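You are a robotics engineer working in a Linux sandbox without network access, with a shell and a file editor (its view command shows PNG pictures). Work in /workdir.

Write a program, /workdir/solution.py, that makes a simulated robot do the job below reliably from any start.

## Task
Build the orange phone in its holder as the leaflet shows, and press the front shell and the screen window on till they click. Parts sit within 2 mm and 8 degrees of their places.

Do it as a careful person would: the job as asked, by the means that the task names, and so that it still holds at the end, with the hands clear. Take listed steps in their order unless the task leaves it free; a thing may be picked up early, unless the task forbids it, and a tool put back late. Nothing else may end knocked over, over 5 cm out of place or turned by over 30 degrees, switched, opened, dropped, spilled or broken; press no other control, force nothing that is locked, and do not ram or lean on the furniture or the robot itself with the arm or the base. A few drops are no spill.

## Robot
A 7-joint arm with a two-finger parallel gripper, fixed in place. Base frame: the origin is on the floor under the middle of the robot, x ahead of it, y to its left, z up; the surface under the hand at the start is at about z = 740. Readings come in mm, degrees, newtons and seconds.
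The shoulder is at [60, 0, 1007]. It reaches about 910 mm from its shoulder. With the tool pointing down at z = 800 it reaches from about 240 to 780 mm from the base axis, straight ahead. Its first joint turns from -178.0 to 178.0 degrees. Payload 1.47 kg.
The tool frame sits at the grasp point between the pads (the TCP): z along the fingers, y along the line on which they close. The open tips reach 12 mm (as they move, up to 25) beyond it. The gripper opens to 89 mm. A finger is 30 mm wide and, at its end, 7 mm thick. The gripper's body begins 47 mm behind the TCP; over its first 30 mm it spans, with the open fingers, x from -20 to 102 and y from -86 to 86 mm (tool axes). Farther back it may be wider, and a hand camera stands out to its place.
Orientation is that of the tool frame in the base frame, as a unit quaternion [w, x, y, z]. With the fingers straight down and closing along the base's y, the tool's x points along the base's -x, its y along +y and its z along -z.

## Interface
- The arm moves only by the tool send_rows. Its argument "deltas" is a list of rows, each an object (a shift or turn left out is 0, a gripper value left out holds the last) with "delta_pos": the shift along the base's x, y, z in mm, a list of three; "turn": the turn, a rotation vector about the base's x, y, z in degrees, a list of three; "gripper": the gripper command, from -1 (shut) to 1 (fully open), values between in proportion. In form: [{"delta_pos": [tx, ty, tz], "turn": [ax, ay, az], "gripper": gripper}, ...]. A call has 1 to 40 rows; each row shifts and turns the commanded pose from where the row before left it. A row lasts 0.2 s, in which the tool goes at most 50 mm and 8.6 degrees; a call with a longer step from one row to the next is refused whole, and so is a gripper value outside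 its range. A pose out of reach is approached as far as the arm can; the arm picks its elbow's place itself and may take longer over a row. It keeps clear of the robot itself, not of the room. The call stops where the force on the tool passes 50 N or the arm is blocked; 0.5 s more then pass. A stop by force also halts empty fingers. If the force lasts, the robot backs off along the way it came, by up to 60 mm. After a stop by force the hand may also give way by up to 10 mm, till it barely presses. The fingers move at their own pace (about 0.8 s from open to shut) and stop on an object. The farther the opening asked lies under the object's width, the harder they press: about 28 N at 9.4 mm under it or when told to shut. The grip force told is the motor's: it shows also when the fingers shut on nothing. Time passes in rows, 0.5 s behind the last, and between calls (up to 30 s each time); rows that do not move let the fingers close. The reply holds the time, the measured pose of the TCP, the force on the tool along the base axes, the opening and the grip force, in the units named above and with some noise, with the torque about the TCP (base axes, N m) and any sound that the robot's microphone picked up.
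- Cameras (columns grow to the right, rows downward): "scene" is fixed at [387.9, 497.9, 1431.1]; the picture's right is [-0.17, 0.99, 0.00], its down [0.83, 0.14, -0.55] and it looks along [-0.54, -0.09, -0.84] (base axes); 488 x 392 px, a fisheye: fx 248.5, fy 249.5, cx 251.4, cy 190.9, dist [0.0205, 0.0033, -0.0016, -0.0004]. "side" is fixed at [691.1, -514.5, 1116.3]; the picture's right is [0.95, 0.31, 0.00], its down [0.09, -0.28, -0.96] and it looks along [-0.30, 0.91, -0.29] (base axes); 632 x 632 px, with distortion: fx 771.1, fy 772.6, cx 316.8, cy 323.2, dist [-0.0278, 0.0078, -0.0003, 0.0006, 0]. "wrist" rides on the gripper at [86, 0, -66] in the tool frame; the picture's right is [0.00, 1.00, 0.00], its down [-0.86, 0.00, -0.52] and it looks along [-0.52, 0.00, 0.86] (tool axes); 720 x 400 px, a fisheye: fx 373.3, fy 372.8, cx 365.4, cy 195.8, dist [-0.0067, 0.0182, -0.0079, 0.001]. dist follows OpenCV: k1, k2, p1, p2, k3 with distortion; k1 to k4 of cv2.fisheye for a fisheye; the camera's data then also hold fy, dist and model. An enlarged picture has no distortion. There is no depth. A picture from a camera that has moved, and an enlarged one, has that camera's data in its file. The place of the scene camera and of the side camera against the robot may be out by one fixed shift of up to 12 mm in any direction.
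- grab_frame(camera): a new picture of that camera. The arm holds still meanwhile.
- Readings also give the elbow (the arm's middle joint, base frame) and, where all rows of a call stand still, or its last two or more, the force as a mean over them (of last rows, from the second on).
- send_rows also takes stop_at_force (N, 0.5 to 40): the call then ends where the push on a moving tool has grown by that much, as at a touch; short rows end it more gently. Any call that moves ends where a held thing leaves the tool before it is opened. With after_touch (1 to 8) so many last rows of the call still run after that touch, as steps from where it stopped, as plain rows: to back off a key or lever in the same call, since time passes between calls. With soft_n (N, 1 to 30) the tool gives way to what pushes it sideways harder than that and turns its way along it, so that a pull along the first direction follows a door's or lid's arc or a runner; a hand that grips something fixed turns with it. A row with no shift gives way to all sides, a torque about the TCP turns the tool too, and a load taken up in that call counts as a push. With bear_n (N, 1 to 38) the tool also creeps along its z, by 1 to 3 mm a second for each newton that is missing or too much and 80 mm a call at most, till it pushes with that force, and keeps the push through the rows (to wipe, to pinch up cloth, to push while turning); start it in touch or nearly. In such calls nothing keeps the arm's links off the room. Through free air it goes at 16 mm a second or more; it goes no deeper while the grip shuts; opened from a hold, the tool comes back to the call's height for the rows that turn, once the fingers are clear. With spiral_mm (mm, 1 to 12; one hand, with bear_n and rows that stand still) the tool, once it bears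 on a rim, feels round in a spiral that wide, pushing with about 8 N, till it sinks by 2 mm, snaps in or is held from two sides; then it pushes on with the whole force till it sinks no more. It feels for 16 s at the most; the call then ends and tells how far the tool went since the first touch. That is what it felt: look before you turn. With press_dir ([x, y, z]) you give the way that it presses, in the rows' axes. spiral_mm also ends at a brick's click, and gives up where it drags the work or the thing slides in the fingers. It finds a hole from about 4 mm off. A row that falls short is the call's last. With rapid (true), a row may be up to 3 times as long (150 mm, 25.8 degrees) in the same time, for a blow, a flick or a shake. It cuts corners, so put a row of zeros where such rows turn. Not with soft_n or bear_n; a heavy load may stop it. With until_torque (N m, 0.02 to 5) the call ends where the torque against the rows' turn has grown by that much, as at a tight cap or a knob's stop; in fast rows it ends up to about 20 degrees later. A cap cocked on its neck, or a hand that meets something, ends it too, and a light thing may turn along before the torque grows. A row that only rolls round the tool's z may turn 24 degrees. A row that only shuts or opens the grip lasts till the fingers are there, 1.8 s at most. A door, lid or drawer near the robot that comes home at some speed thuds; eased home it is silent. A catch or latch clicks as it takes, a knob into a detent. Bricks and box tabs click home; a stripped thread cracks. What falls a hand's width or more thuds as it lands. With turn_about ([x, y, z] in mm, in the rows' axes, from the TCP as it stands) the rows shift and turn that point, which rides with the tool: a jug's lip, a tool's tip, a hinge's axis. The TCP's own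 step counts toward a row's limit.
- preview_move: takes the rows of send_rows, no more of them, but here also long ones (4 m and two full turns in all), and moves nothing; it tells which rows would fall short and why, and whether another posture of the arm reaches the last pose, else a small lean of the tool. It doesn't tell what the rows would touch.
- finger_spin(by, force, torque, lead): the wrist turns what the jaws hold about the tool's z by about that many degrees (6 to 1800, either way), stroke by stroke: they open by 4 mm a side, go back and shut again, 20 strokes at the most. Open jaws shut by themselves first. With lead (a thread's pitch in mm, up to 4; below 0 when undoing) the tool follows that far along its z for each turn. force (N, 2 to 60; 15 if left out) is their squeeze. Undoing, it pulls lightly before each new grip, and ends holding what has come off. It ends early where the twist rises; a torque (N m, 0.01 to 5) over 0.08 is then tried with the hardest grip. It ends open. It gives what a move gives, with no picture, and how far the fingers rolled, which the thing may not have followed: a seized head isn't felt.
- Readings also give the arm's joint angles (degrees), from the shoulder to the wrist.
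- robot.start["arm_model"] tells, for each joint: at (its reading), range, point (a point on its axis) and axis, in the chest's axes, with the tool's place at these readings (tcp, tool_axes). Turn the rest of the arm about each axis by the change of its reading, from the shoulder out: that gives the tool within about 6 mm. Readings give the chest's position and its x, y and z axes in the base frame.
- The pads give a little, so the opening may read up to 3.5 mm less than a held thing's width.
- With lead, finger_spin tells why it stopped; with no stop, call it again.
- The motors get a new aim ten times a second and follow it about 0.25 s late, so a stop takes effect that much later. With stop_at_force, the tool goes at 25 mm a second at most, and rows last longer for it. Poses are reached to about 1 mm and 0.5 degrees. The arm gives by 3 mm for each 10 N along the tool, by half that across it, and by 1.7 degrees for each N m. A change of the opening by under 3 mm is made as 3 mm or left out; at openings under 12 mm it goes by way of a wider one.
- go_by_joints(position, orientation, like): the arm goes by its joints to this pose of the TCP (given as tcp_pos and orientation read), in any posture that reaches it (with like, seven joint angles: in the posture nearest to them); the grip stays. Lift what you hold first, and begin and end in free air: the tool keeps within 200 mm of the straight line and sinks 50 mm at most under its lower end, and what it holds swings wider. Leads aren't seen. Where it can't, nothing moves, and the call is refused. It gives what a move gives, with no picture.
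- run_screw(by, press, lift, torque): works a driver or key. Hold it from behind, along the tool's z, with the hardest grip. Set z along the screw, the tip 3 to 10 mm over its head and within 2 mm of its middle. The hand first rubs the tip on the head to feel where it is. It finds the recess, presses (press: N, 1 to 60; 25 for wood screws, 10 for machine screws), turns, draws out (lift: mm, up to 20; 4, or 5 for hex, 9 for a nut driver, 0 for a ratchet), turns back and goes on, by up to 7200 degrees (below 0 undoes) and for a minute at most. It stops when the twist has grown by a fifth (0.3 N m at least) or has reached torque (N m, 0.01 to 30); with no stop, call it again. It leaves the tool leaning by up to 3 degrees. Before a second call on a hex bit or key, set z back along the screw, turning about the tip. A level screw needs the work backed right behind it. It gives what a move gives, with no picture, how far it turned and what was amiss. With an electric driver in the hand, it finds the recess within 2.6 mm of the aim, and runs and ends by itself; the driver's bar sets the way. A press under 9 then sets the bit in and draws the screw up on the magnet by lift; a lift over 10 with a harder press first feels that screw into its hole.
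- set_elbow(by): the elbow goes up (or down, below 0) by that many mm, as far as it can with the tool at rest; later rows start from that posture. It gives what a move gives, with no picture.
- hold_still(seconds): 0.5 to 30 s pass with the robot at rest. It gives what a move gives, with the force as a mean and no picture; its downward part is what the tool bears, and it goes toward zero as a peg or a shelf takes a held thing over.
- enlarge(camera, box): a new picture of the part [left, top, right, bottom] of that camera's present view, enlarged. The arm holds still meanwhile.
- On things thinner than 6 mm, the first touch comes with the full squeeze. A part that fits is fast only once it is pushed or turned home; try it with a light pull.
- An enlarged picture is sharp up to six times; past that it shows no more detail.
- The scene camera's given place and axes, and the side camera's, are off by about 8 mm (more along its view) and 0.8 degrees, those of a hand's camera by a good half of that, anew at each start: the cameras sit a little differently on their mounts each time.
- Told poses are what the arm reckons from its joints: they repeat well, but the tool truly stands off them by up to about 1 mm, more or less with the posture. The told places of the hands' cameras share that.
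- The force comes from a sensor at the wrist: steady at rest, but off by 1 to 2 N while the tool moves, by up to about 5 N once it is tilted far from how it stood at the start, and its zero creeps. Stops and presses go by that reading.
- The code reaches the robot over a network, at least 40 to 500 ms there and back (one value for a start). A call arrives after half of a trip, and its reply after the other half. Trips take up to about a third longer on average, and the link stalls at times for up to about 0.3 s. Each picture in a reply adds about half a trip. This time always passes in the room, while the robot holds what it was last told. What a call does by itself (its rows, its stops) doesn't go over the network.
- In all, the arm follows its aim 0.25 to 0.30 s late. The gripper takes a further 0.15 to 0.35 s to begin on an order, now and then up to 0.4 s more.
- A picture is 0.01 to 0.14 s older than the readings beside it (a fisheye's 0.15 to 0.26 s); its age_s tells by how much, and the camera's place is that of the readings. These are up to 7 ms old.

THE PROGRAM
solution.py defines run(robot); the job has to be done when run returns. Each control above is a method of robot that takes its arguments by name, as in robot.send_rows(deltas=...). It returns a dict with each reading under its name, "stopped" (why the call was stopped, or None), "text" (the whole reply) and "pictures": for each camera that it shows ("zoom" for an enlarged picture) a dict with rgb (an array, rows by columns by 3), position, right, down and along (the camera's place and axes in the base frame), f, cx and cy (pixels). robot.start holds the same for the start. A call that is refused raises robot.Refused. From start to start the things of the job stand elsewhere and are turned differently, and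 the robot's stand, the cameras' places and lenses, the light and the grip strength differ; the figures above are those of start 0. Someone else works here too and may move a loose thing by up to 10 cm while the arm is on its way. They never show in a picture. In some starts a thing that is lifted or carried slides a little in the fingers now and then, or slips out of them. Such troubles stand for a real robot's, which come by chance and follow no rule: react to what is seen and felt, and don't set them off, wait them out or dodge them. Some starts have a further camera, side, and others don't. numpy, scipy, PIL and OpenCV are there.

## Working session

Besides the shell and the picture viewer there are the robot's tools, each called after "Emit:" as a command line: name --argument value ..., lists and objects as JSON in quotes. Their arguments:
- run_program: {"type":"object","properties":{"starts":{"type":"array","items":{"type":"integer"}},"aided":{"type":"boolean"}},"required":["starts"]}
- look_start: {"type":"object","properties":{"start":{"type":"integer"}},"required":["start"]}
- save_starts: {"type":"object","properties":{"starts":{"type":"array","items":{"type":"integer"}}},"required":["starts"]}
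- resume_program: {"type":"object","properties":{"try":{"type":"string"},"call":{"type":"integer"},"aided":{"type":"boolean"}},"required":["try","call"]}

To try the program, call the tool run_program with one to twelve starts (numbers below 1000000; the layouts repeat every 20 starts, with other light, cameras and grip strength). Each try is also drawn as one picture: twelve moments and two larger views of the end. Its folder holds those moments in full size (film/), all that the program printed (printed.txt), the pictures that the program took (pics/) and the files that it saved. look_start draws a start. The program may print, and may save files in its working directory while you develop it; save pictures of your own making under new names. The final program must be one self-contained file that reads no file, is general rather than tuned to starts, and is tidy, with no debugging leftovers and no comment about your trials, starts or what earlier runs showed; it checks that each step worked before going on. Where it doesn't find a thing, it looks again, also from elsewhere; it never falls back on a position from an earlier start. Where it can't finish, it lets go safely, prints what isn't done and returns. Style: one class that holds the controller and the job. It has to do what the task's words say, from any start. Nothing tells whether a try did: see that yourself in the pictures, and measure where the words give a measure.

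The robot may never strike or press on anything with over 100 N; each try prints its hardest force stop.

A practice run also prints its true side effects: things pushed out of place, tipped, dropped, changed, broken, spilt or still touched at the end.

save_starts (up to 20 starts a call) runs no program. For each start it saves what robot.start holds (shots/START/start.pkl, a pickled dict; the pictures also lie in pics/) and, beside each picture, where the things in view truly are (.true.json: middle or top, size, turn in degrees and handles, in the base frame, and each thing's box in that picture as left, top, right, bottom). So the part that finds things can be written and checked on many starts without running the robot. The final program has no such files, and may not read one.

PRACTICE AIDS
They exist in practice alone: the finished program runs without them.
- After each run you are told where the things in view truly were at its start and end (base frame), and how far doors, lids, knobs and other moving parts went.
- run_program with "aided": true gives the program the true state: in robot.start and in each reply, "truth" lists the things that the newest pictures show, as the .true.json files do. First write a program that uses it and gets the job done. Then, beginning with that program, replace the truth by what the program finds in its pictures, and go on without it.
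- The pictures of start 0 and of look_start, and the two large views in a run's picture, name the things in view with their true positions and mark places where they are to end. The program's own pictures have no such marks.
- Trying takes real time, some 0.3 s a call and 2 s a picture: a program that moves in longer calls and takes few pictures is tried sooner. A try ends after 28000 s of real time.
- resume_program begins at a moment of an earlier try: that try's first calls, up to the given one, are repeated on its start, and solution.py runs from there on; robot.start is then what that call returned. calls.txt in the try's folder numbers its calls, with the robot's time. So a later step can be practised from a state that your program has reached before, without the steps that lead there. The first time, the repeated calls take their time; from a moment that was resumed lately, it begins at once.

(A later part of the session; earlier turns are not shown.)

```bash
cd /workdir && sed -n 235,412p src/a_head.py
```

```text
def yaw_of(matrix):
    return np.degrees(np.arctan2(matrix[1, 0], matrix[0, 0]))


def bearing_of(matrix):
    return np.degrees(np.arctan2(matrix[1, 3], matrix[0, 3] - SHOULDER[0]))


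def distance(one, other):
    """How far apart two poses are, seen from above."""
    return np.linalg.norm(one[:2, 3] - other[:2, 3])


def attitude(yaw, lean):
    """Fingers down and leaning toward the camera's side, which at a yaw of 0 is +y."""
    down = np.eye(4)
    down[:3, :3] = [[0, 1, 0], [1, 0, 0], [0, 0, -1]]
    return pose(turn=(0, 0, yaw)) @ pose(turn=(lean, 0, 0)) @ down


def lookout(bearing):
    """A tool pose high above the table, with the camera looking down."""
    return pose(SHOULDER, (0, 0, bearing - 90)) @ pose((0, 420, 95)) @ attitude(0, 30)


def tip_at(point, yaw, lean, opening):
    """The tool pose that puts the lowest place midway between the fingertips on a point."""
    tool = attitude(yaw, lean)
    return shifted(tool, np.asarray(point) - apply(tool, (-15 * np.sign(lean), 0, finger_reach(opening))))


def finger_reach(opening):
    """How far the fingertips stand beyond the TCP; they swing on links of 55 mm."""
    return np.sqrt(55 ** 2 - ((opening - 18) / 2) ** 2) - 29.95


def is_small(name):
    return min(SIZES[name][:2]) < 30


def is_round(name):
    return not FACES[name][0]['length']


def any_turn(name):
    return [0] if is_round(name) else range(-180, 180, 10 if max(SIZES[name]) < 25 else 6)


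def blocks_of(name):
    width, length, height = SIZES[name]
    return BLOCKS.get(name, [(0, 0, width, length, 0, height)])


def underside(name, where):
    """Points spread over the underside of a part."""
    width, length, _ = SIZES[name]
    return apply(where, [(x, y, 0) for x in np.linspace(1 - width / 2, width / 2 - 1, 12)
                         for y in np.linspace(1 - length / 2, length / 2 - 1, 12)])


def finger_blocks(opening):
    tip = finger_reach(opening)
    return [block for s in (-1, 1) for block in ((0, s * (opening / 2 + 3.5), 30, 7, tip - 22, tip),
                                                 (0, s * (opening / 2 + 14), 34, 28, -47, tip - 22))]


def finger_points(opening):
    """Points on the ends of the fingers and on the sides that a leaning hand turns down."""
    points = []
    for _, middle, width, thickness, root, end in finger_blocks(opening):
        section = ([(-width / 2, z) for z in np.arange(root, end, 2)]
                   + [(x, end) for x in np.arange(-width / 2, width / 2 + 1, 2)])
        points += [(x, middle + y, z) for y in np.linspace(-thickness / 2, thickness / 2, int(thickness / 1.7)) for x, z in section]
    return np.array(points)


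def outline_of(name):
    """Samples along a part's outlines. Columns: x, y, normal (2), far height, near height, cue (3), inner."""
    spacing = np.clip(max(SIZES[name]) / 20, .7, 2.5)
    rows = []
    for f in FACES[name]:
        if f['cue'] is None:
            continue
        if f['length']:
            samples = []
            for nx, ny in ((0, 1), (1, 0), (0, -1), (-1, 0)):
                half = (f['width'] if ny else f['length']) / 2 - f['corner']
                for t in np.linspace(-half, half, int(2 * half / spacing) + 2):
                    samples.append((nx * f['width'] / 2 + t * ny, ny * f['length'] / 2 + t * nx, nx, ny))
        else:
            angles = np.linspace(0, 2 * np.pi, max(12, int(np.pi * f['width'] / spacing)), endpoint=False)
            samples = [(np.cos(a) * f['width'] / 2, np.sin(a) * f['width'] / 2, np.cos(a), np.sin(a)) for a in angles]
        inner = bool(rows)
        rows += [(x + f['x'], y + f['y'], nx, ny, f['height'], f['foot'], *f['cue'], inner) for x, y, nx, ny in samples]
    return np.array(rows)


def template_of(name, grain):
    """The part from above on its ground, at `grain` mm a pixel."""
    fine = 4 / grain
    columns, rows = (2 * int((side / 2 + 3) / grain) + 1 for side in SIZES[name][:2])
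    image = np.full((4 * rows, 4 * columns, 3), WOOD if name == 'holder' else MAT, np.float32)
    y, x = np.mgrid[:4 * rows, :4 * columns]
    x, y = (x + .5 - 2 * columns) / fine, (y + .5 - 2 * rows) / fine
    for f in FACES[name]:
        dx, dy = abs(x - f['x']), abs(y - f['y'])
        inside = (dx < f['width'] / 2) & (dy < f['length'] / 2) if f['length'] else np.hypot(dx, dy) < f['width'] / 2
        image[inside] = f['colour']
    return cv2.GaussianBlur(cv2.resize(image, (columns, rows), interpolation=cv2.INTER_AREA), (0, 0), .8)


def project(view, points):
    local = apply(inverse(view['camera']), points)
    flat = local[..., :2] / np.maximum(local[..., 2:], 1e-3)
    if view['fisheye'] is not None:
        radius = np.maximum(np.linalg.norm(flat, axis=-1, keepdims=True), 1e-9)
        angle = np.arctan(radius)
        flat = flat / radius * angle * np.polyval([*view['fisheye'][::-1], 1], angle ** 2)
    return view['centre'] + view['focal'] * flat


def sample(image, pixels):
    pixels = pixels.astype(np.float32)
    return cv2.remap(np.float32(image), pixels[..., 0], pixels[..., 1], cv2.INTER_LINEAR, borderMode=cv2.BORDER_REPLICATE)


def in_picture(view, pixels, margin):
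    return ((pixels > margin) & (pixels < np.array(view['image'].shape[1::-1]) - 1 - margin)).all(-1)


def hidden(points, eye, solids, grow=1.):
    """Which points lie behind one of the solids, each a pose with its blocks, as seen from the eye."""
    covered = np.zeros(len(points), bool)
    for where, blocks in solids:
        start, end = apply(inverse(where), points), apply(inverse(where), eye)
        ray = end - start + 1e-9
        for x, y, width, length, bottom, top in blocks:
            low = (np.array([x - width / 2 - grow, y - length / 2 - grow, bottom]) - start) / ray
            high = (np.array([x + width / 2 + grow, y + length / 2 + grow, top - .3]) - start) / ray
            covered |= np.maximum(np.minimum(low, high).max(1), 0) < np.minimum(np.maximum(low, high).min(1), 1)
    return covered


def is_mat(colours):
    return colours[..., 2] > 1.35 * colours[..., 0] + 8


def contrast(change, cues):
    return np.where(cues.any(-1), (change * cues).sum(-1), np.linalg.norm(change, axis=-1) / 1.7)


def prepared(view, name):
    """A clear part shows by raising the weakest of the three colours, whatever it lies on."""
    if FACES[name][0]['cue'] is not PALER:
        return view
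    return {**view, 'image': np.repeat((view['image'] * view['balance']).min(-1, keepdims=True), 3, -1)}


def find_edges(view, where, points, normals, cues, reach):
    """Looks across each outline sample for its edge: the pixel found, the normal and the edge's strength."""
    pixels = project(view, apply(where, points))
    along = project(view, apply(where, points + .1 * np.cross((0, 0, 1), normals))) - pixels
    along /= np.linalg.norm(along, axis=1, keepdims=True)
    across = along[:, ::-1] * (-1, 1)
    outward = project(view, apply(where, points + .1 * normals)) - pixels
    across *= np.sign((across * outward).sum(1, keepdims=True))
    steps = np.arange(-round(reach) - 4, round(reach) + 4.1, .5)
    line = pixels[:, None] + across[:, None] * steps[:, None]
    profile = np.mean([sample(view['image'], line + along[:, None] * k) for k in (-3, -1.5, 0, 1.5, 3)], axis=0)
    edge = contrast(-2 * gaussian_filter1d(profile, 2, axis=1, order=1), cues[:, None])
    peaks = (edge >= np.roll(edge, 1, 1)) & (edge >= np.roll(edge, -1, 1))
    best = np.argmax((edge * peaks * np.exp(-.5 * (steps / reach) ** 2))[:, 8:-8], 1) + 8
    index = np.arange(len(best))
    before, strength, after = edge[index, best - 1], edge[index, best], edge[index, best + 1]
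    offset = steps[best] + np.clip(.25 * (before - after) / np.minimum(before - 2 * strength + after, -1e-6), -.5, .5)
    return pixels + across * offset[:, None], across, strength * peaks[index, best]
```

```bash
cd /workdir && cat src/b_core.py
```

```text
class PhoneBuilder:
    """Finds the holder and the parts with the wrist camera, and fits the parts by sight and by feel."""

    def __init__(self, robot):
        self.robot = robot
        self.reply = robot.start
        self.aim = self.tool()
        self.lens = robot.start['pictures']['wrist']
        self.mount = inverse(self.aim) @ self.told_camera(self.lens)
        self.hand_eye = self.mount
        self.balance = np.ones(3, np.float32)
        self.opening = self.reply['opening']
        self.elbow_side = 1
        self.clicked = False
        self.felt_bias = 0
        self.holder = None
        self.fitted = {}
        self.homes = {}
        self.loose = {}
        self.overviews = []
        self.before = []
        self.held = None
        self.width = 0

    # Moving

    def tool(self):
        w, x, y, z = self.reply['orientation']
        return pose(self.reply['tcp_pos'], Rotation.from_quat([x, y, z, w]).as_rotvec(degrees=True))

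    def force(self):
        return np.array(self.reply['contact_force'], float)

    def rows(self, start, goal, step):
        shift, turn = goal[:3, 3] - start[:3, 3], turn_of(goal @ inverse(start))
        count = int(max(1, np.ceil(np.linalg.norm(shift) / step), np.ceil(np.linalg.norm(turn) / 8)))
        return [{'delta_pos': (shift / count).tolist(), 'turn': (turn / count).tolist()}] * count

    def move(self, *legs, opening=None, settle=0, **options):
        """Goes through legs of (pose, mm a row). Returns whether it got to the end unstopped."""
        rows, goal = [], self.aim
        for target, step in legs:
            rows, goal = rows + self.rows(goal, target, step), target
        rows += [{}] * settle
        if opening is not None:
            self.opening = opening
            rows = [{**row, 'gripper': float(np.clip(opening / 44.5 - 1, -1, 1))} for row in rows or [{}]]
        for first in range(0, len(rows), 40):
            self.reply = self.robot.send_rows(deltas=rows[first:first + 40], **options)
            for sound in re.findall('snap|click|pop', self.reply.get('heard', '')):
                self.clicked = sound != 'pop'
            if self.reply['stopped']:
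                self.aim = self.tool()
                return False
        # The arm lands off its aim, partly by chance and partly for good; the aim takes over the lasting part.
        miss, load = inverse(goal) @ self.tool(), np.linalg.norm(self.force())
        astray = np.linalg.norm(miss[:3, 3]) > 4 + load
        share = 1 if astray else .4 if legs and load < 2.5 else 0
        self.aim = goal @ pose(share * miss[:3, 3], share * turn_of(miss))
        return not astray

    def kinematics(self, joints):
        """The tool's pose at these joint angles, the joints' axes and places, and the Jacobian."""
        model, chest = self.robot.start['arm_model'], self.robot.start['chest position']
        link, axes, points = pose(chest), [], []
        for axis, point, turn in zip(np.array(model['axis']), np.array(model['point']), joints - model['at']):
            axes.append(link[:3, :3] @ axis)
            points.append(apply(link, point))
            link = link @ pose(point, axis * turn)
            link[:3, 3] -= link[:3, :3] @ point
        tool = link @ np.r_[np.c_[np.transpose(model['tool_axes']), model['tcp']], [[0, 0, 0, 1]]]
        return tool, np.array(axes), points, np.r_[np.cross(axes, tool[:3, 3] - points).T / 300, np.transpose(axes)]

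    def posture(self, goal, swivel=40):
        """Joint angles for a pose, or None. The elbow is swung to one side, away from the arm's singular postures."""
        swivel, bearing = swivel * self.elbow_side, bearing_of(goal)
        joints = (np.array([bearing, 45, 0, 120, 0, 40, bearing - yaw_of(goal)])
                  + np.sign(swivel) * np.array([55, 0, -60, 0, 70, 0, -55]))
        limits = np.array(self.robot.start['arm_model']['range'])
        for _ in range(40):
            tool, axes, points, jacobian = self.kinematics(joints)
            miss = np.r_[(goal[:3, 3] - tool[:3, 3]) / 300, np.radians(turn_of(goal @ inverse(tool))),
                         -.3 * (np.sin(np.radians(swivel)) + axes[3, 2])]
            if np.linalg.norm(miss) < 2e-3:
                joints[6] = (joints[6] + 180) % 360 - 180
                free = (joints > limits[:, 0] + JOINT_MARGINS).all() and (joints < limits[:, 1] - JOINT_MARGINS).all()
                at_mast = points[2][0] < -50 and points[2][1] > 0
                return joints if free and not at_mast and np.linalg.svd(jacobian, compute_uv=False)[-1] > .12 else None
            slope = np.r_[jacobian, [np.r_[.3 * np.cross(axes[:3], axes[3])[:, 2], np.zeros(4)]]]
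            step = np.degrees(np.linalg.solve(slope.T @ slope + 1e-3 * np.eye(7), slope.T @ miss))
            joints = joints + step / max(1, abs(step).max() / 15)
        return None

    def swing(self, goal):
        """Goes to a pose in free air by the joints, into the planned posture."""
        x, y, z, w = Rotation.from_matrix(goal[:3, :3]).as_quat()
        for swivel in (40, 25, 10, -25):
            joints = self.posture(goal, swivel)
            if joints is None:
                continue
            try:
                self.reply = self.robot.go_by_joints(position=goal[:3, 3].tolist(), orientation=[w, x, y, z],
                                                     like=joints.tolist())
            except self.robot.Refused:
                continue
            self.aim = self.tool() if self.reply['stopped'] else goal
            return not self.reply['stopped']
        return False

    def route(self, start, goal, step):
        """Legs from one pose to another, with the hand turning the way that its last joint allows."""
        ends = [self.posture(start), self.posture(goal)]
        roll = 0 if any(joints is None for joints in ends) else ends[0][6] - ends[1][6]
        if abs(roll) < 140:
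            return [(start, step), (goal, step)]
        halfway = pose((start[:3, 3] + goal[:3, 3]) / 2, (0, 0, roll / 2)) @ shifted(start, -start[:3, 3])
        return [(start, step), (halfway, step), (goal, step)]

    def travel(self, goal, opening=None):
        """Takes the empty hand over the work to a pose, and sets the elbow right if it has wandered."""
        def raised(tool, height):
            return shifted(tool, (0, 0, max(0, height - tool[2, 3])))

        def go():
            return self.move(*self.route(raised(self.aim, TABLE + 62), raised(goal, TABLE + 62), 40), (goal, 12),
                             opening=opening, settle=7)

        if self.aim[2, 3] < TABLE + 55:
            self.move((raised(self.aim, TABLE + 62), 12))
        planned = self.posture(self.aim)
        wandered = 0 if planned is None else abs(planned - self.reply['joint angles']).max()
        if wandered > 22:
            self.move((raised(self.aim, TABLE + 90 + wandered), 35))
            self.swing(self.aim)
        if go():
            return True
        self.move((raised(self.aim, TABLE + 200), 25))
        return self.swing(raised(goal, TABLE + 200)) and go()

    def land(self, goal):
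        """Comes down slowly to a pose, again while the arm lands off it. Too low does less harm than too high."""
        for attempt in range(9):
            if not self.move((shifted(goal, (0, 0, 2)), 3), (goal, .5), settle=1):
                return False
            miss = self.tool()[:3, 3] - goal[:3, 3]
            if -.22 - .1 * attempt < miss[2] < .22 + .02 * attempt and np.linalg.norm(miss[:2]) < .66 + .12 * attempt:
                break
        return True

    def touch(self, depth, fast=0):
        """Feels straight down by up to `depth`, the first `fast` mm quickly. Returns whether it met something."""
        start = self.aim
        if self.move((shifted(start, (0, 0, -fast)), 1.2), (shifted(start, (0, 0, -depth)), .5), stop_at_force=3):
            return False
        self.aim = shifted(start, (0, 0, self.tool()[2, 3] - start[2, 3]))
        return True

    def fingertip_height(self):
        reach = finger_reach(self.reply['opening'] if self.reply['opening'] > 1 else -2)
        return apply(self.tool(), [(x, 0, reach) for x in (-15, 15)])[:, 2].min()

    # Seeing

    @staticmethod
    def told_camera(picture):
        axes = Rotation.from_matrix(np.c_[picture['right'], picture['down'], picture['along']])
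        return pose(picture['position'], axes.as_rotvec(degrees=True))

    def view_of(self, picture, field=200):
        tool = self.told_camera(picture) @ inverse(self.mount)
        return dict(image=picture['rgb'].astype(np.float32), tool=tool, camera=tool @ self.hand_eye,
                    centre=np.array([picture['cx'], picture['cy']]), field=field, balance=self.balance,
                    fingers=[(tool, finger_blocks(self.reply['opening']))],
                    focal=np.array([picture['f'], picture.get('fy', picture['f'])]),
                    fisheye=picture['dist'] if picture.get('model') == 'fisheye' else None)

    def photo(self, points, margin=10):
        """An enlarged picture from the wrist that holds these points with a margin in mm."""
        lens = {**self.view_of(self.lens), 'camera': self.tool() @ self.hand_eye}
        limit = np.array(lens['image'].shape[1::-1])
        pixels = project(lens, points).reshape(-1, 2).clip(0, limit)
        pad = margin * lens['focal'][0] / np.linalg.norm(np.mean(points, 0) - lens['camera'][:3, 3])
        half = np.clip(np.ptp(pixels, axis=0).max() / 2 + pad, 62, limit.min() / 2)
        middle = np.clip((pixels.min(0) + pixels.max(0)) / 2, half, limit - half)
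        reply = self.robot.enlarge(camera='wrist', box=np.r_[middle - half, middle + half].tolist())
        return self.view_of(reply['pictures']['zoom'])

    def corners(self, name, where):
        width, length, height = SIZES[name]
        return apply(where, [(x * width / 2, y * length / 2, z) for x in (-1, 1) for y in (-1, 1) for z in (0, height)])

    def viewpoint(self, point, yaw, lean, away):
        """The tool pose at which the camera looks straight at a point."""
        tool = attitude(yaw, lean)
        camera = tool @ self.hand_eye
        return shifted(tool, np.asarray(point) - camera[:3, 2] * away - camera[:3, 3])

    def find_holder(self):
        """Looks from the start pose, then from lookouts round the robot, until it sees the holder."""
        view = self.view_of(self.lens, 450)
        start = bearing_of(self.aim)
        self.move((shifted(self.aim, (0, 0, max(0, 1100 - self.aim[2, 3]))), 40), opening=89)
        for bearing in sorted((-45, -15, 15, 45, 75), key=lambda b: abs(b - start)) + [None]:
            likeness, guess = spot(view, 'holder', range(-180, 0, 5), HOLDER_TOP)[0]
            where, found = fit_holder(view, guess, 5)
            if likeness > .6 and found > .75:
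                # The keypad end faces the robot.
                backward = where[:2, 1] @ where[:2, 3] < 0
                self.holder = pose((*where[:2, 3], HOLDER_TOP), (0, 0, yaw_of(where) + 180 * backward))
                return True
            if bearing is not None:
                self.swing(lookout(bearing))
                self.move(settle=5)
                view = self.view_of(self.robot.grab_frame(camera='wrist')['pictures']['wrist'], 450)
        return False

    def calibrate(self):
        """Measures how the camera sits on the hand, from views of the holder and two touches on it."""
        # The elbow swings toward the robot's front, which keeps it off the mast behind.
        self.elbow_side = -1 if bearing_of(self.holder) > 0 else 1
        self.move((shifted(self.aim, (0, 0, max(0, 1100 - self.aim[2, 3]))), 40))
        self.swing(lookout(bearing_of(self.holder)))
        sights, touches = [], []

        def sight(span):
            view = self.photo(self.corners('holder', self.holder), 5)
            where, found = fit_holder(view, self.holder, span)
            if found > .75:
                sights.append((view['tool'], inverse(view['camera']) @ where))
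                self.solve_hand_eye(sights, touches)
            return found > .75

        for yaw, lean in ((0, 25), (60, 25), (0, 45), (-60, 20), (0, 5)):
            holder = self.holder
            tool = self.viewpoint(holder[:3, 3], yaw_of(holder) + yaw, lean, 190)
            if self.posture(tool) is not None and self.travel(tool):
                sight(12 if sights else 24)
        for lean in (0, 25):
            tool = self.holder @ tip_at((0, -30, 0), 0, lean, -2)
            self.travel(shifted(tool, (0, 0, 4)), opening=0)
            if self.touch(9) and sight(3):
                touches.append(sights[-1][1])
                self.solve_hand_eye(sights, touches)
        return len(sights) >= 5 and len(touches) == 2

    def solve_hand_eye(self, sights, touches):
        marks = self.corners('holder', np.eye(4))[::2]
        tips = [(x, 0, finger_reach(-2)) for x in (-15, 15)]

        def poses(x):
            return self.mount @ pose(x[:3], x[3:6]), self.holder @ pose(x[6:9], (0, 0, x[9]))

        def misses(x):
            hand_eye, holder = poses(x)
            return np.concatenate(
                [(apply(tool @ hand_eye @ seen, marks) - apply(holder, marks)).ravel() for tool, seen in sights]
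                + [[20 * apply(inverse(hand_eye @ seen), tips)[:, 2].min() for seen in touches], x[:3] / 20, x[3:6] / 4])

        self.hand_eye, self.holder = poses(least_squares(misses, np.zeros(10)).x)

    def look_down(self, point, away):
        """Takes the camera above a point, or as nearly above it as the arm can. Returns whether it got there."""
        tools = (self.viewpoint(point, yaw_of(self.holder) + yaw, lean, away) for yaw, lean in (
            (0, 31), (0, 22), (0, 12), (180, 31), (-90, 31), (90, 31), (0, 0), (180, 15), (-90, 15), (90, 15)))
        return any(self.travel(tool, opening=89) for tool in tools if self.reaches(tool))

    def wide_photo(self):
        camera = self.tool() @ self.hand_eye
        view = self.photo(apply(camera, [(0, 0, 100)]), 100)
        return {**view, 'image': view['image'].astype(np.uint8), 'fitted': set(self.fitted)}

    def survey(self, places):
        """Takes overview pictures above these places in the holder's frame."""
        views = [self.wide_photo() for x, y in places if self.look_down(apply(self.holder, (x, y, 0)), 290)]
        for view in views:
            colours = view['image'][::4, ::4].reshape(-1, 3)
            mat = colours[is_mat(colours)]
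            if len(mat) > 1000:
                view['balance'] = self.balance = (MAT / np.median(mat, axis=0)).astype(np.float32)
        return views
```

```bash
cd /workdir && sed -n 1,300p src/c_job.py
```

```text
    def candidates(self, name, views, turns):
        """Poses at which these overview pictures seem to show the part top up, as (score, pose), best first."""
        yaw, height = yaw_of(self.holder), MAT_TOP if name in UNPROPPED else POST_TOP
        spots = [(likeness - abs((yaw_of(guess) - yaw + 180) % 360 - 180) / 2000, guess, view)
                 for view in views for likeness, guess in spot(view, name, yaw + np.array(turns), height)
                 if self.may_be(name, guess)]
        scored = []
        for likeness, guess, view in sorted(spots, key=lambda item: -item[0])[:24]:
            where, found = fit(view, name, guess, freedom(name, 3, 0, 4), span=1.5, yaws=(-3, 0, 3))
            scored.append((likeness + found / 2, where))
        scored.sort(key=lambda item: -item[0])
        return [(score, where) for i, (score, where) in enumerate(scored)
                if all(distance(where, better) > 8 for _, better in scored[:i])]

    def may_be(self, name, where):
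        """Whether the part can lie here: in front of the leaflet, and not where its twin is."""
        twins = [self.place(other) if other in self.fitted else self.loose.get(other)
                 for other in STEPS if other != name and FACES[other] is FACES[name]]
        return ((inverse(self.holder) @ where)[1, 3] < LEAFLET_FOOT + 7
                and all(twin is None or distance(where, twin) > 5 for twin in twins))

    def take_stock(self):
        """Finds the parts on the mats, with a second round of pictures if need be. Returns whether the work can begin."""
        for places in (LOOKOUTS, SPARE_LOOKOUTS):
            self.overviews += self.survey(places)
            for name in [name for name in STEPS if name not in self.homes]:
                turns = (-5, 0, 5) if places is LOOKOUTS and name not in UNPROPPED else any_turn(name)
                for score, where in self.candidates(name, self.overviews, [0] if is_round(name) else turns)[:1]:
                    if score > .8:
                        self.homes[name] = self.loose[name] = where
            if len(self.homes) == len(STEPS):
                break
        return 'housing' in self.homes

    def inspect(self, name):
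        """Measures a part from two places, if it lies as expected. Returns its pose and the last picture, or None."""
        if name not in self.loose:
            return None
        where, eyes, points, top = self.loose[name], [], [], (0, 0, FACES[name][0]['height'])
        for aside, span in ((50, 8), (0, 4)):
            where = self.presented(name, where)
            grip = self.grip(name, where)
            if grip is None:
                return None
            beside = sorted((where @ grip @ pose((0, side, 0)) for side in {aside, -aside}),
                            key=lambda tool: distance(tool, self.holder))
            tools = [shifted(tool, (0, 0, lift)) for tool in beside for lift in (20, 35, 50)]
            if not any(self.travel(tool, opening=89) for tool in tools if self.reaches(tool)):
                return None
            view = self.photo(self.corners(name, where), 14)
            if is_small(name):
                where, found = fit(view, name, where, freedom(name, 5, 0, 5), view['fingers'], span, (-8, -4, 0, 4, 8))
            else:
                where, found = fit_loosely(view, name, where, view['fingers'], span, (-8, -4, 0, 4, 8))
            if found < .4:
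                return None
            eyes.append(view['camera'][:3, 3])
            points.append(apply(where, top))
        off = crossing(eyes, points) - points[-1]
        return (shifted(where, off / 2), view) if -5 < where[2, 3] + off[2] - self.loose[name][2, 3] < 4 else None

    def place(self, name):
        """Where the holder or a fitted part is."""
        return self.holder if name == 'holder' else self.seat(name) @ self.fitted[name]

    def seat(self, name):
        base, place, _ = STEPS[name]
        return self.place(base) @ pose(place)

    def built(self, without):
        """The holder and what is in it, as solids."""
        return [(self.place(name), blocks_of(name)) for name in ['holder', *self.fitted] if name != without]

    def solids(self, view, without):
        """What may hide a thing in the holder from the camera."""
        return view['fingers'] + self.built(without)

    def see_base(self, name, where):
        """Measures the holder and what the part goes on, with the part at `where`. Returns the picture, or None."""
        view = self.photo(self.corners(name, self.seat(name)), 70)
        base, part = STEPS[name][0], [(where, blocks_of(name))]
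        holder, found = fit(view, 'holder', self.holder, freedom('holder', 2, 1, 1), self.solids(view, 'holder') + part, 2.5)
        if found < .5:
            return None
        self.holder = holder
        if name not in PLAY:
            seen, found = fit(view, MARKS.get(base, base), self.place(base), freedom(base, 1, 0, .5),
                              self.solids(view, base) + part, 1)
            if found > (.7 if base in MARKS else .5):
                self.note(base, seen)
        return view

    def note(self, name, where):
        """Records where a fitted part sits, within the play that it has."""
        offset, (shift, turn) = inverse(self.seat(name)) @ where, PLAY.get(name, (2, 8))
        self.fitted[name] = pose((*offset[:2, 3].clip(-shift, shift), 0), (0, 0, yaw_of(offset).clip(-turn, turn)))
        self.loose.pop(name, None)

    def see_held(self, name):
        """Measures how the part sits in the fingers."""
        view = self.photo(self.corners(name, self.tool() @ self.held))
        where, found = fit(view, name, view['tool'] @ self.held, freedom(name, 3, 0, 3 * (not is_small(name))), view['fingers'], 4)
        if not is_small(name):
            slid, found_slid = fit(view, name, where, freedom(name, 5, 5, 5, 8), view['fingers'], 2)
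            change = inverse(where) @ slid
            if found_slid > found + .12 and (abs(change[2, 3]) > 2.5 or abs(turn_of(change)).max() > 3):
                where, found = slid, found_slid
        held = inverse(view['tool']) @ where
        if found > .3 and abs(held[1, 3]) < 1.5:
            self.held = held

    # Fitting a part

    def reaches(self, tool, opening=89):
        """Whether the arm can take up a pose with the hand clear of what stands round the work."""
        tips = [(x, side * (opening / 2 + 7), finger_reach(opening)) for x in (-15, 15) for side in (-1, 1)]
        for points, margin in ((HAND, 13), (tips, 4)):
            x, y, height = (apply(inverse(self.holder) @ tool, points) + (0, 0, HOLDER_TOP - TABLE)).T
            if ((y > LEAFLET_FOOT - margin + LEAFLET_SLOPE * height) | (x < MATS_END) & (height < CLUTTER_HEIGHT)).any():
                return False
        return self.posture(tool) is not None

    def grip(self, name, where):
        """The tool's pose against the part, such that the arm reaches both the part and its seat."""
        yaws, leans, low, top, width = GRIPS[name]
        for yaw in yaws:
            for lean in leans:
                # The middle of the patch that the pads press on should lie at the middle of the part.
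                slope = np.tan(np.radians(lean))
                back = .7 if is_round(name) else (top - low) * (1 / slope - slope) / 3 if lean else 0
                grip = tip_at(apply(pose(turn=(0, 0, yaw)), (0, -back, low)), yaw, lean, width)
                if all(self.reaches(place @ grip, width + 10) for place in (where, shifted(where, (0, 0, 20)), self.seat(name))):
                    return grip
        return None

    def presented(self, name, where):
        """A round part can be taken from any side; this turns its pose till the arm reaches it."""
        poses = (where @ pose(turn=(0, 0, turn)) for turn in TURNS if is_round(name))
        return next((turned for turned in poses if self.grip(name, turned) is not None), where)

    def holds(self):
        return self.held is not None and -2.5 < self.reply['opening'] - self.width < 1.5

    def clear_height(self):
        """A height at which a part passes over everything on the mats and in the holder."""
        tops = [self.place(name)[2, 3] + max(block[5] for block in blocks_of(name)) for name in self.fitted]
        return max([POST_TOP + 9, *tops]) + 5

    def lift(self, height):
        self.move((shifted(self.aim, (0, 0, 3)), 1.5), (shifted(self.aim, (0, 0, max(5, height))), 6), settle=4)

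    def pick(self, name, where, view):
        """Feels for the ground beside the part, which tells its height, then takes it. Returns whether it holds it."""
        grip, (_, _, low, _, width) = self.grip(name, where), GRIPS[name]
        if grip is None:
            return False
        self.move((shifted(where @ grip, (0, 0, 16)), 8), opening=max(width + 10, 18), settle=3)
        self.move((shifted(where @ grip, (0, 0, 9)), 4))
        touched, ground = self.touch(low + 22, fast=8), self.fingertip_height()
        gap = where[2, 3] - ground
        if touched and where[2, 2] > .999 and -2.5 < gap < 10:
            lower = gap - (POST_TOP - MAT_TOP) * (gap > 3.5)
            where, _ = fit(view, name, shifted(where, (0, 0, -lower)), freedom(name, 3, 0, 3), view['fingers'], 2)
        goal = where @ grip
        blocked = ground + .3 - where[2, 3] - low
        if touched and blocked > 1.5 + 2 * (low < 0):
            return False
        self.land(shifted(goal, (0, 0, max(0, blocked) * touched)))
        self.move(opening=max(0, width - 10))
        # The closing fingers centre the part and square it up.
        off = inverse(self.tool()) @ goal
        self.held, self.width = pose(off[:3, 3] * (1, 0, 1), turn_of(off) * (0, 1, 0)) @ inverse(grip), width
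        if self.holds():
            self.lift(self.clear_height() - where[2, 3])
        return self.holds()

    def insert(self, name):
        """Carries the part to its seat and sets it down till it goes in. Returns whether it got there."""
        _, place, entry = STEPS[name]
        depth, tip = entry - place[2], TIPPED.get(name, 0)
        dip = SIZES[name][1] / 2 * np.sin(np.radians(abs(tip)))
        down = depth - .8 if depth < 3.2 else 2.5 if name in CLICKING else 1.2

        def above(height, offset=(0, 0)):
            return self.seat(name) @ pose((*offset, height + dip), (tip, 0, 0)) @ inverse(self.held)

        def miss():
            return (inverse(self.seat(name)) @ self.tool() @ self.held)[:3, 3] - (0, 0, dip)

        del self.loose[name]
        self.see_held(name)
        over = above(self.clear_height() - self.seat(name)[2, 3])
        if not self.holds() or not self.move(*self.route(self.aim, over, 12), settle=5) or not self.holds():
            return False
        self.see_held(name)
        self.see_base(name, self.tool() @ self.held)
        self.move((above(depth + 4), 4), settle=1)
        levels = []
        for attempt in range(12):
            offset = .12 * max(0, attempt - 2) ** .8 * np.array([np.cos(2.4 * attempt), np.sin(2.4 * attempt)])
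            for again in range(5):
                self.move((above(depth + 3, offset), 3), (above(depth + 1.5, offset), .5), settle=1)
                if not self.holds():
                    return False
                if abs(miss()[:2] - offset).max() < .3 + .05 * again:
                    break
            self.touch(1.5 + (1.5 if is_small(name) or name == 'cell' else depth + 1.5))
            if (not is_small(name) or name == 'call keys') and name != 'window' and miss()[2] > down - .5:
                self.rub(np.zeros(3), 1.8)
            levels.append(miss()[2])
            sunk, aside = depth - levels[-1], abs(miss()[:2]).max()
            if name == 'window':
                done = aside < .25 + .02 * attempt
            elif name in PLAY:
                done = levels[-1] < down and aside < .55 + .1 * attempt or attempt > 2 and aside < .3
            else:
                done = (sunk > .8 or sunk > .25 and aside < .45 or max(levels) - levels[-1] > 1.2 and aside < .6
                        or attempt > (4 if is_small(name) else 1) and aside < .25)
            if done or attempt == 11:
                break
            self.move((shifted(self.aim, (0, 0, max(3, sunk + 2))), 1.5), settle=3)
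            if not self.holds():
                break
            self.see_held(name)
            self.see_base(name, self.tool() @ self.held)
        for _ in range(4 * (name in WIDE)):
            sunk = self.place('housing')[2, 3] + 6.3 - self.fingertip_height()
            if sunk < 0:
                break
            self.move((shifted(self.aim, (0, 0, self.tool()[2, 3] - self.aim[2, 3] + sunk + .3)), .7), settle=2)
        return True

    def set_down(self):
        """Lowers what the hand holds till it rests on something."""
        height = self.fingertip_height() - TABLE
        return self.touch(height + 6, fast=max(0, height - 22))

    def release(self, room=4):
        """Opens the fingers a little if they hold something, and rises."""
        if self.holds():
            sprung = self.tool()[2, 3] - self.aim[2, 3]
            if sprung > .8:
                self.move((shifted(self.aim, (0, 0, sprung - .4)), 1))
        if self.held is not None and self.reply['opening'] > 1:
            self.move(opening=max(self.reply['opening'] + 1.5 + room, 13))
        self.held = None
        self.move((shifted(self.aim, (0, 0, 4)), 2), (shifted(self.aim, (0, 0, 18)), 7))

    def press(self):
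        """Pushes down harder and harder, giving way sideways, till just past the click or to a limit of force."""
        zero = self.force() * (1, 1, 0)
        for _ in range(18):
            push, last = self.force() - zero, self.clicked
            spare = (30 if last else 42) - np.linalg.norm(self.force())
            step = (*np.clip(.3 * push[:2], -1.5, 1.5), -min(2.5, spare / 4))
            if spare < 2 or not self.move((shifted(self.aim, step), .6)) or last:
                break

    def feel(self, tip, point):
        """Comes down on a point from just above it. Returns how far above it the fingertips met something."""
        self.move((tip, 3), settle=1)
        return self.fingertip_height() - point[2] if self.touch(self.fingertip_height() - point[2] + 4) else -np.inf

    def rub(self, toward, push=1.):
        """With a fingertip on a part, drags it by a shift and then round in a small circle, so that it drops in."""
        start = shifted(self.aim, (0, 0, -push))
        angles = np.linspace(0, 3 * np.pi, 13)
        ring = [toward + .8 * np.array([np.cos(angle), np.sin(angle), 0]) for angle in angles]
        self.move(*[(shifted(start, shift), .7) for shift in (0 * toward, toward, *ring, toward)])

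    def see_seated(self, view, name):
        """Fits a part at its seat. Returns its pose and the share of its outline that was found."""
        return fit(view, MARKS.get(name, name), self.seat(name), freedom(name, 3, 0, 5), self.solids(view, name), 3, (-4, 0, 4))

    def check(self, name):
        """Looks at the part in its seat and feels whether it is down; rubs it in or presses it home as needed."""
        point, flat = FEEL_AT.get(name, (0, 0, SIZES[name][2])), name in FELT_FLAT
        looks = [tip_at(point, 0, lean, -2) for lean in (30, 25, 20, 10, 0)]
        look = next((tip for tip in looks if self.reaches(self.seat(name) @ tip)), looks[-1])
        tip = looks[-1] if flat else look
        for attempt in range(6 if name in CLICKING else 4):
            self.travel(shifted(self.seat(name) @ look, (0, 0, 14)), opening=89)
            view = self.see_base(name, self.seat(name))
            if view is None:
                return False
            if is_small(name):
                view = self.photo(self.corners(name, self.seat(name)), 14)
            where, found = self.see_seated(view, name)
            if found < .4:
                if name not in CLICKING:
                    return False
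                where = self.seat(name)
            self.loose[name], aside = where, abs(inverse(self.seat(name)) @ where)[:2, 3].max()
            self.move((shifted(self.seat(name) @ tip, (0, 0, 12)), 4), opening=0, settle=5)
            over = shifted(self.seat(name) @ tip, (0, 0, 7 if name in ('board', 'shell') else 4))
            top = apply(self.seat(name), point) + (0, 0, self.felt_bias * flat)
            proud = self.feel(over, top)
            there = proud > -1.6
            if name in CLICKING and there and proud < 2.4 and not self.clicked:
```

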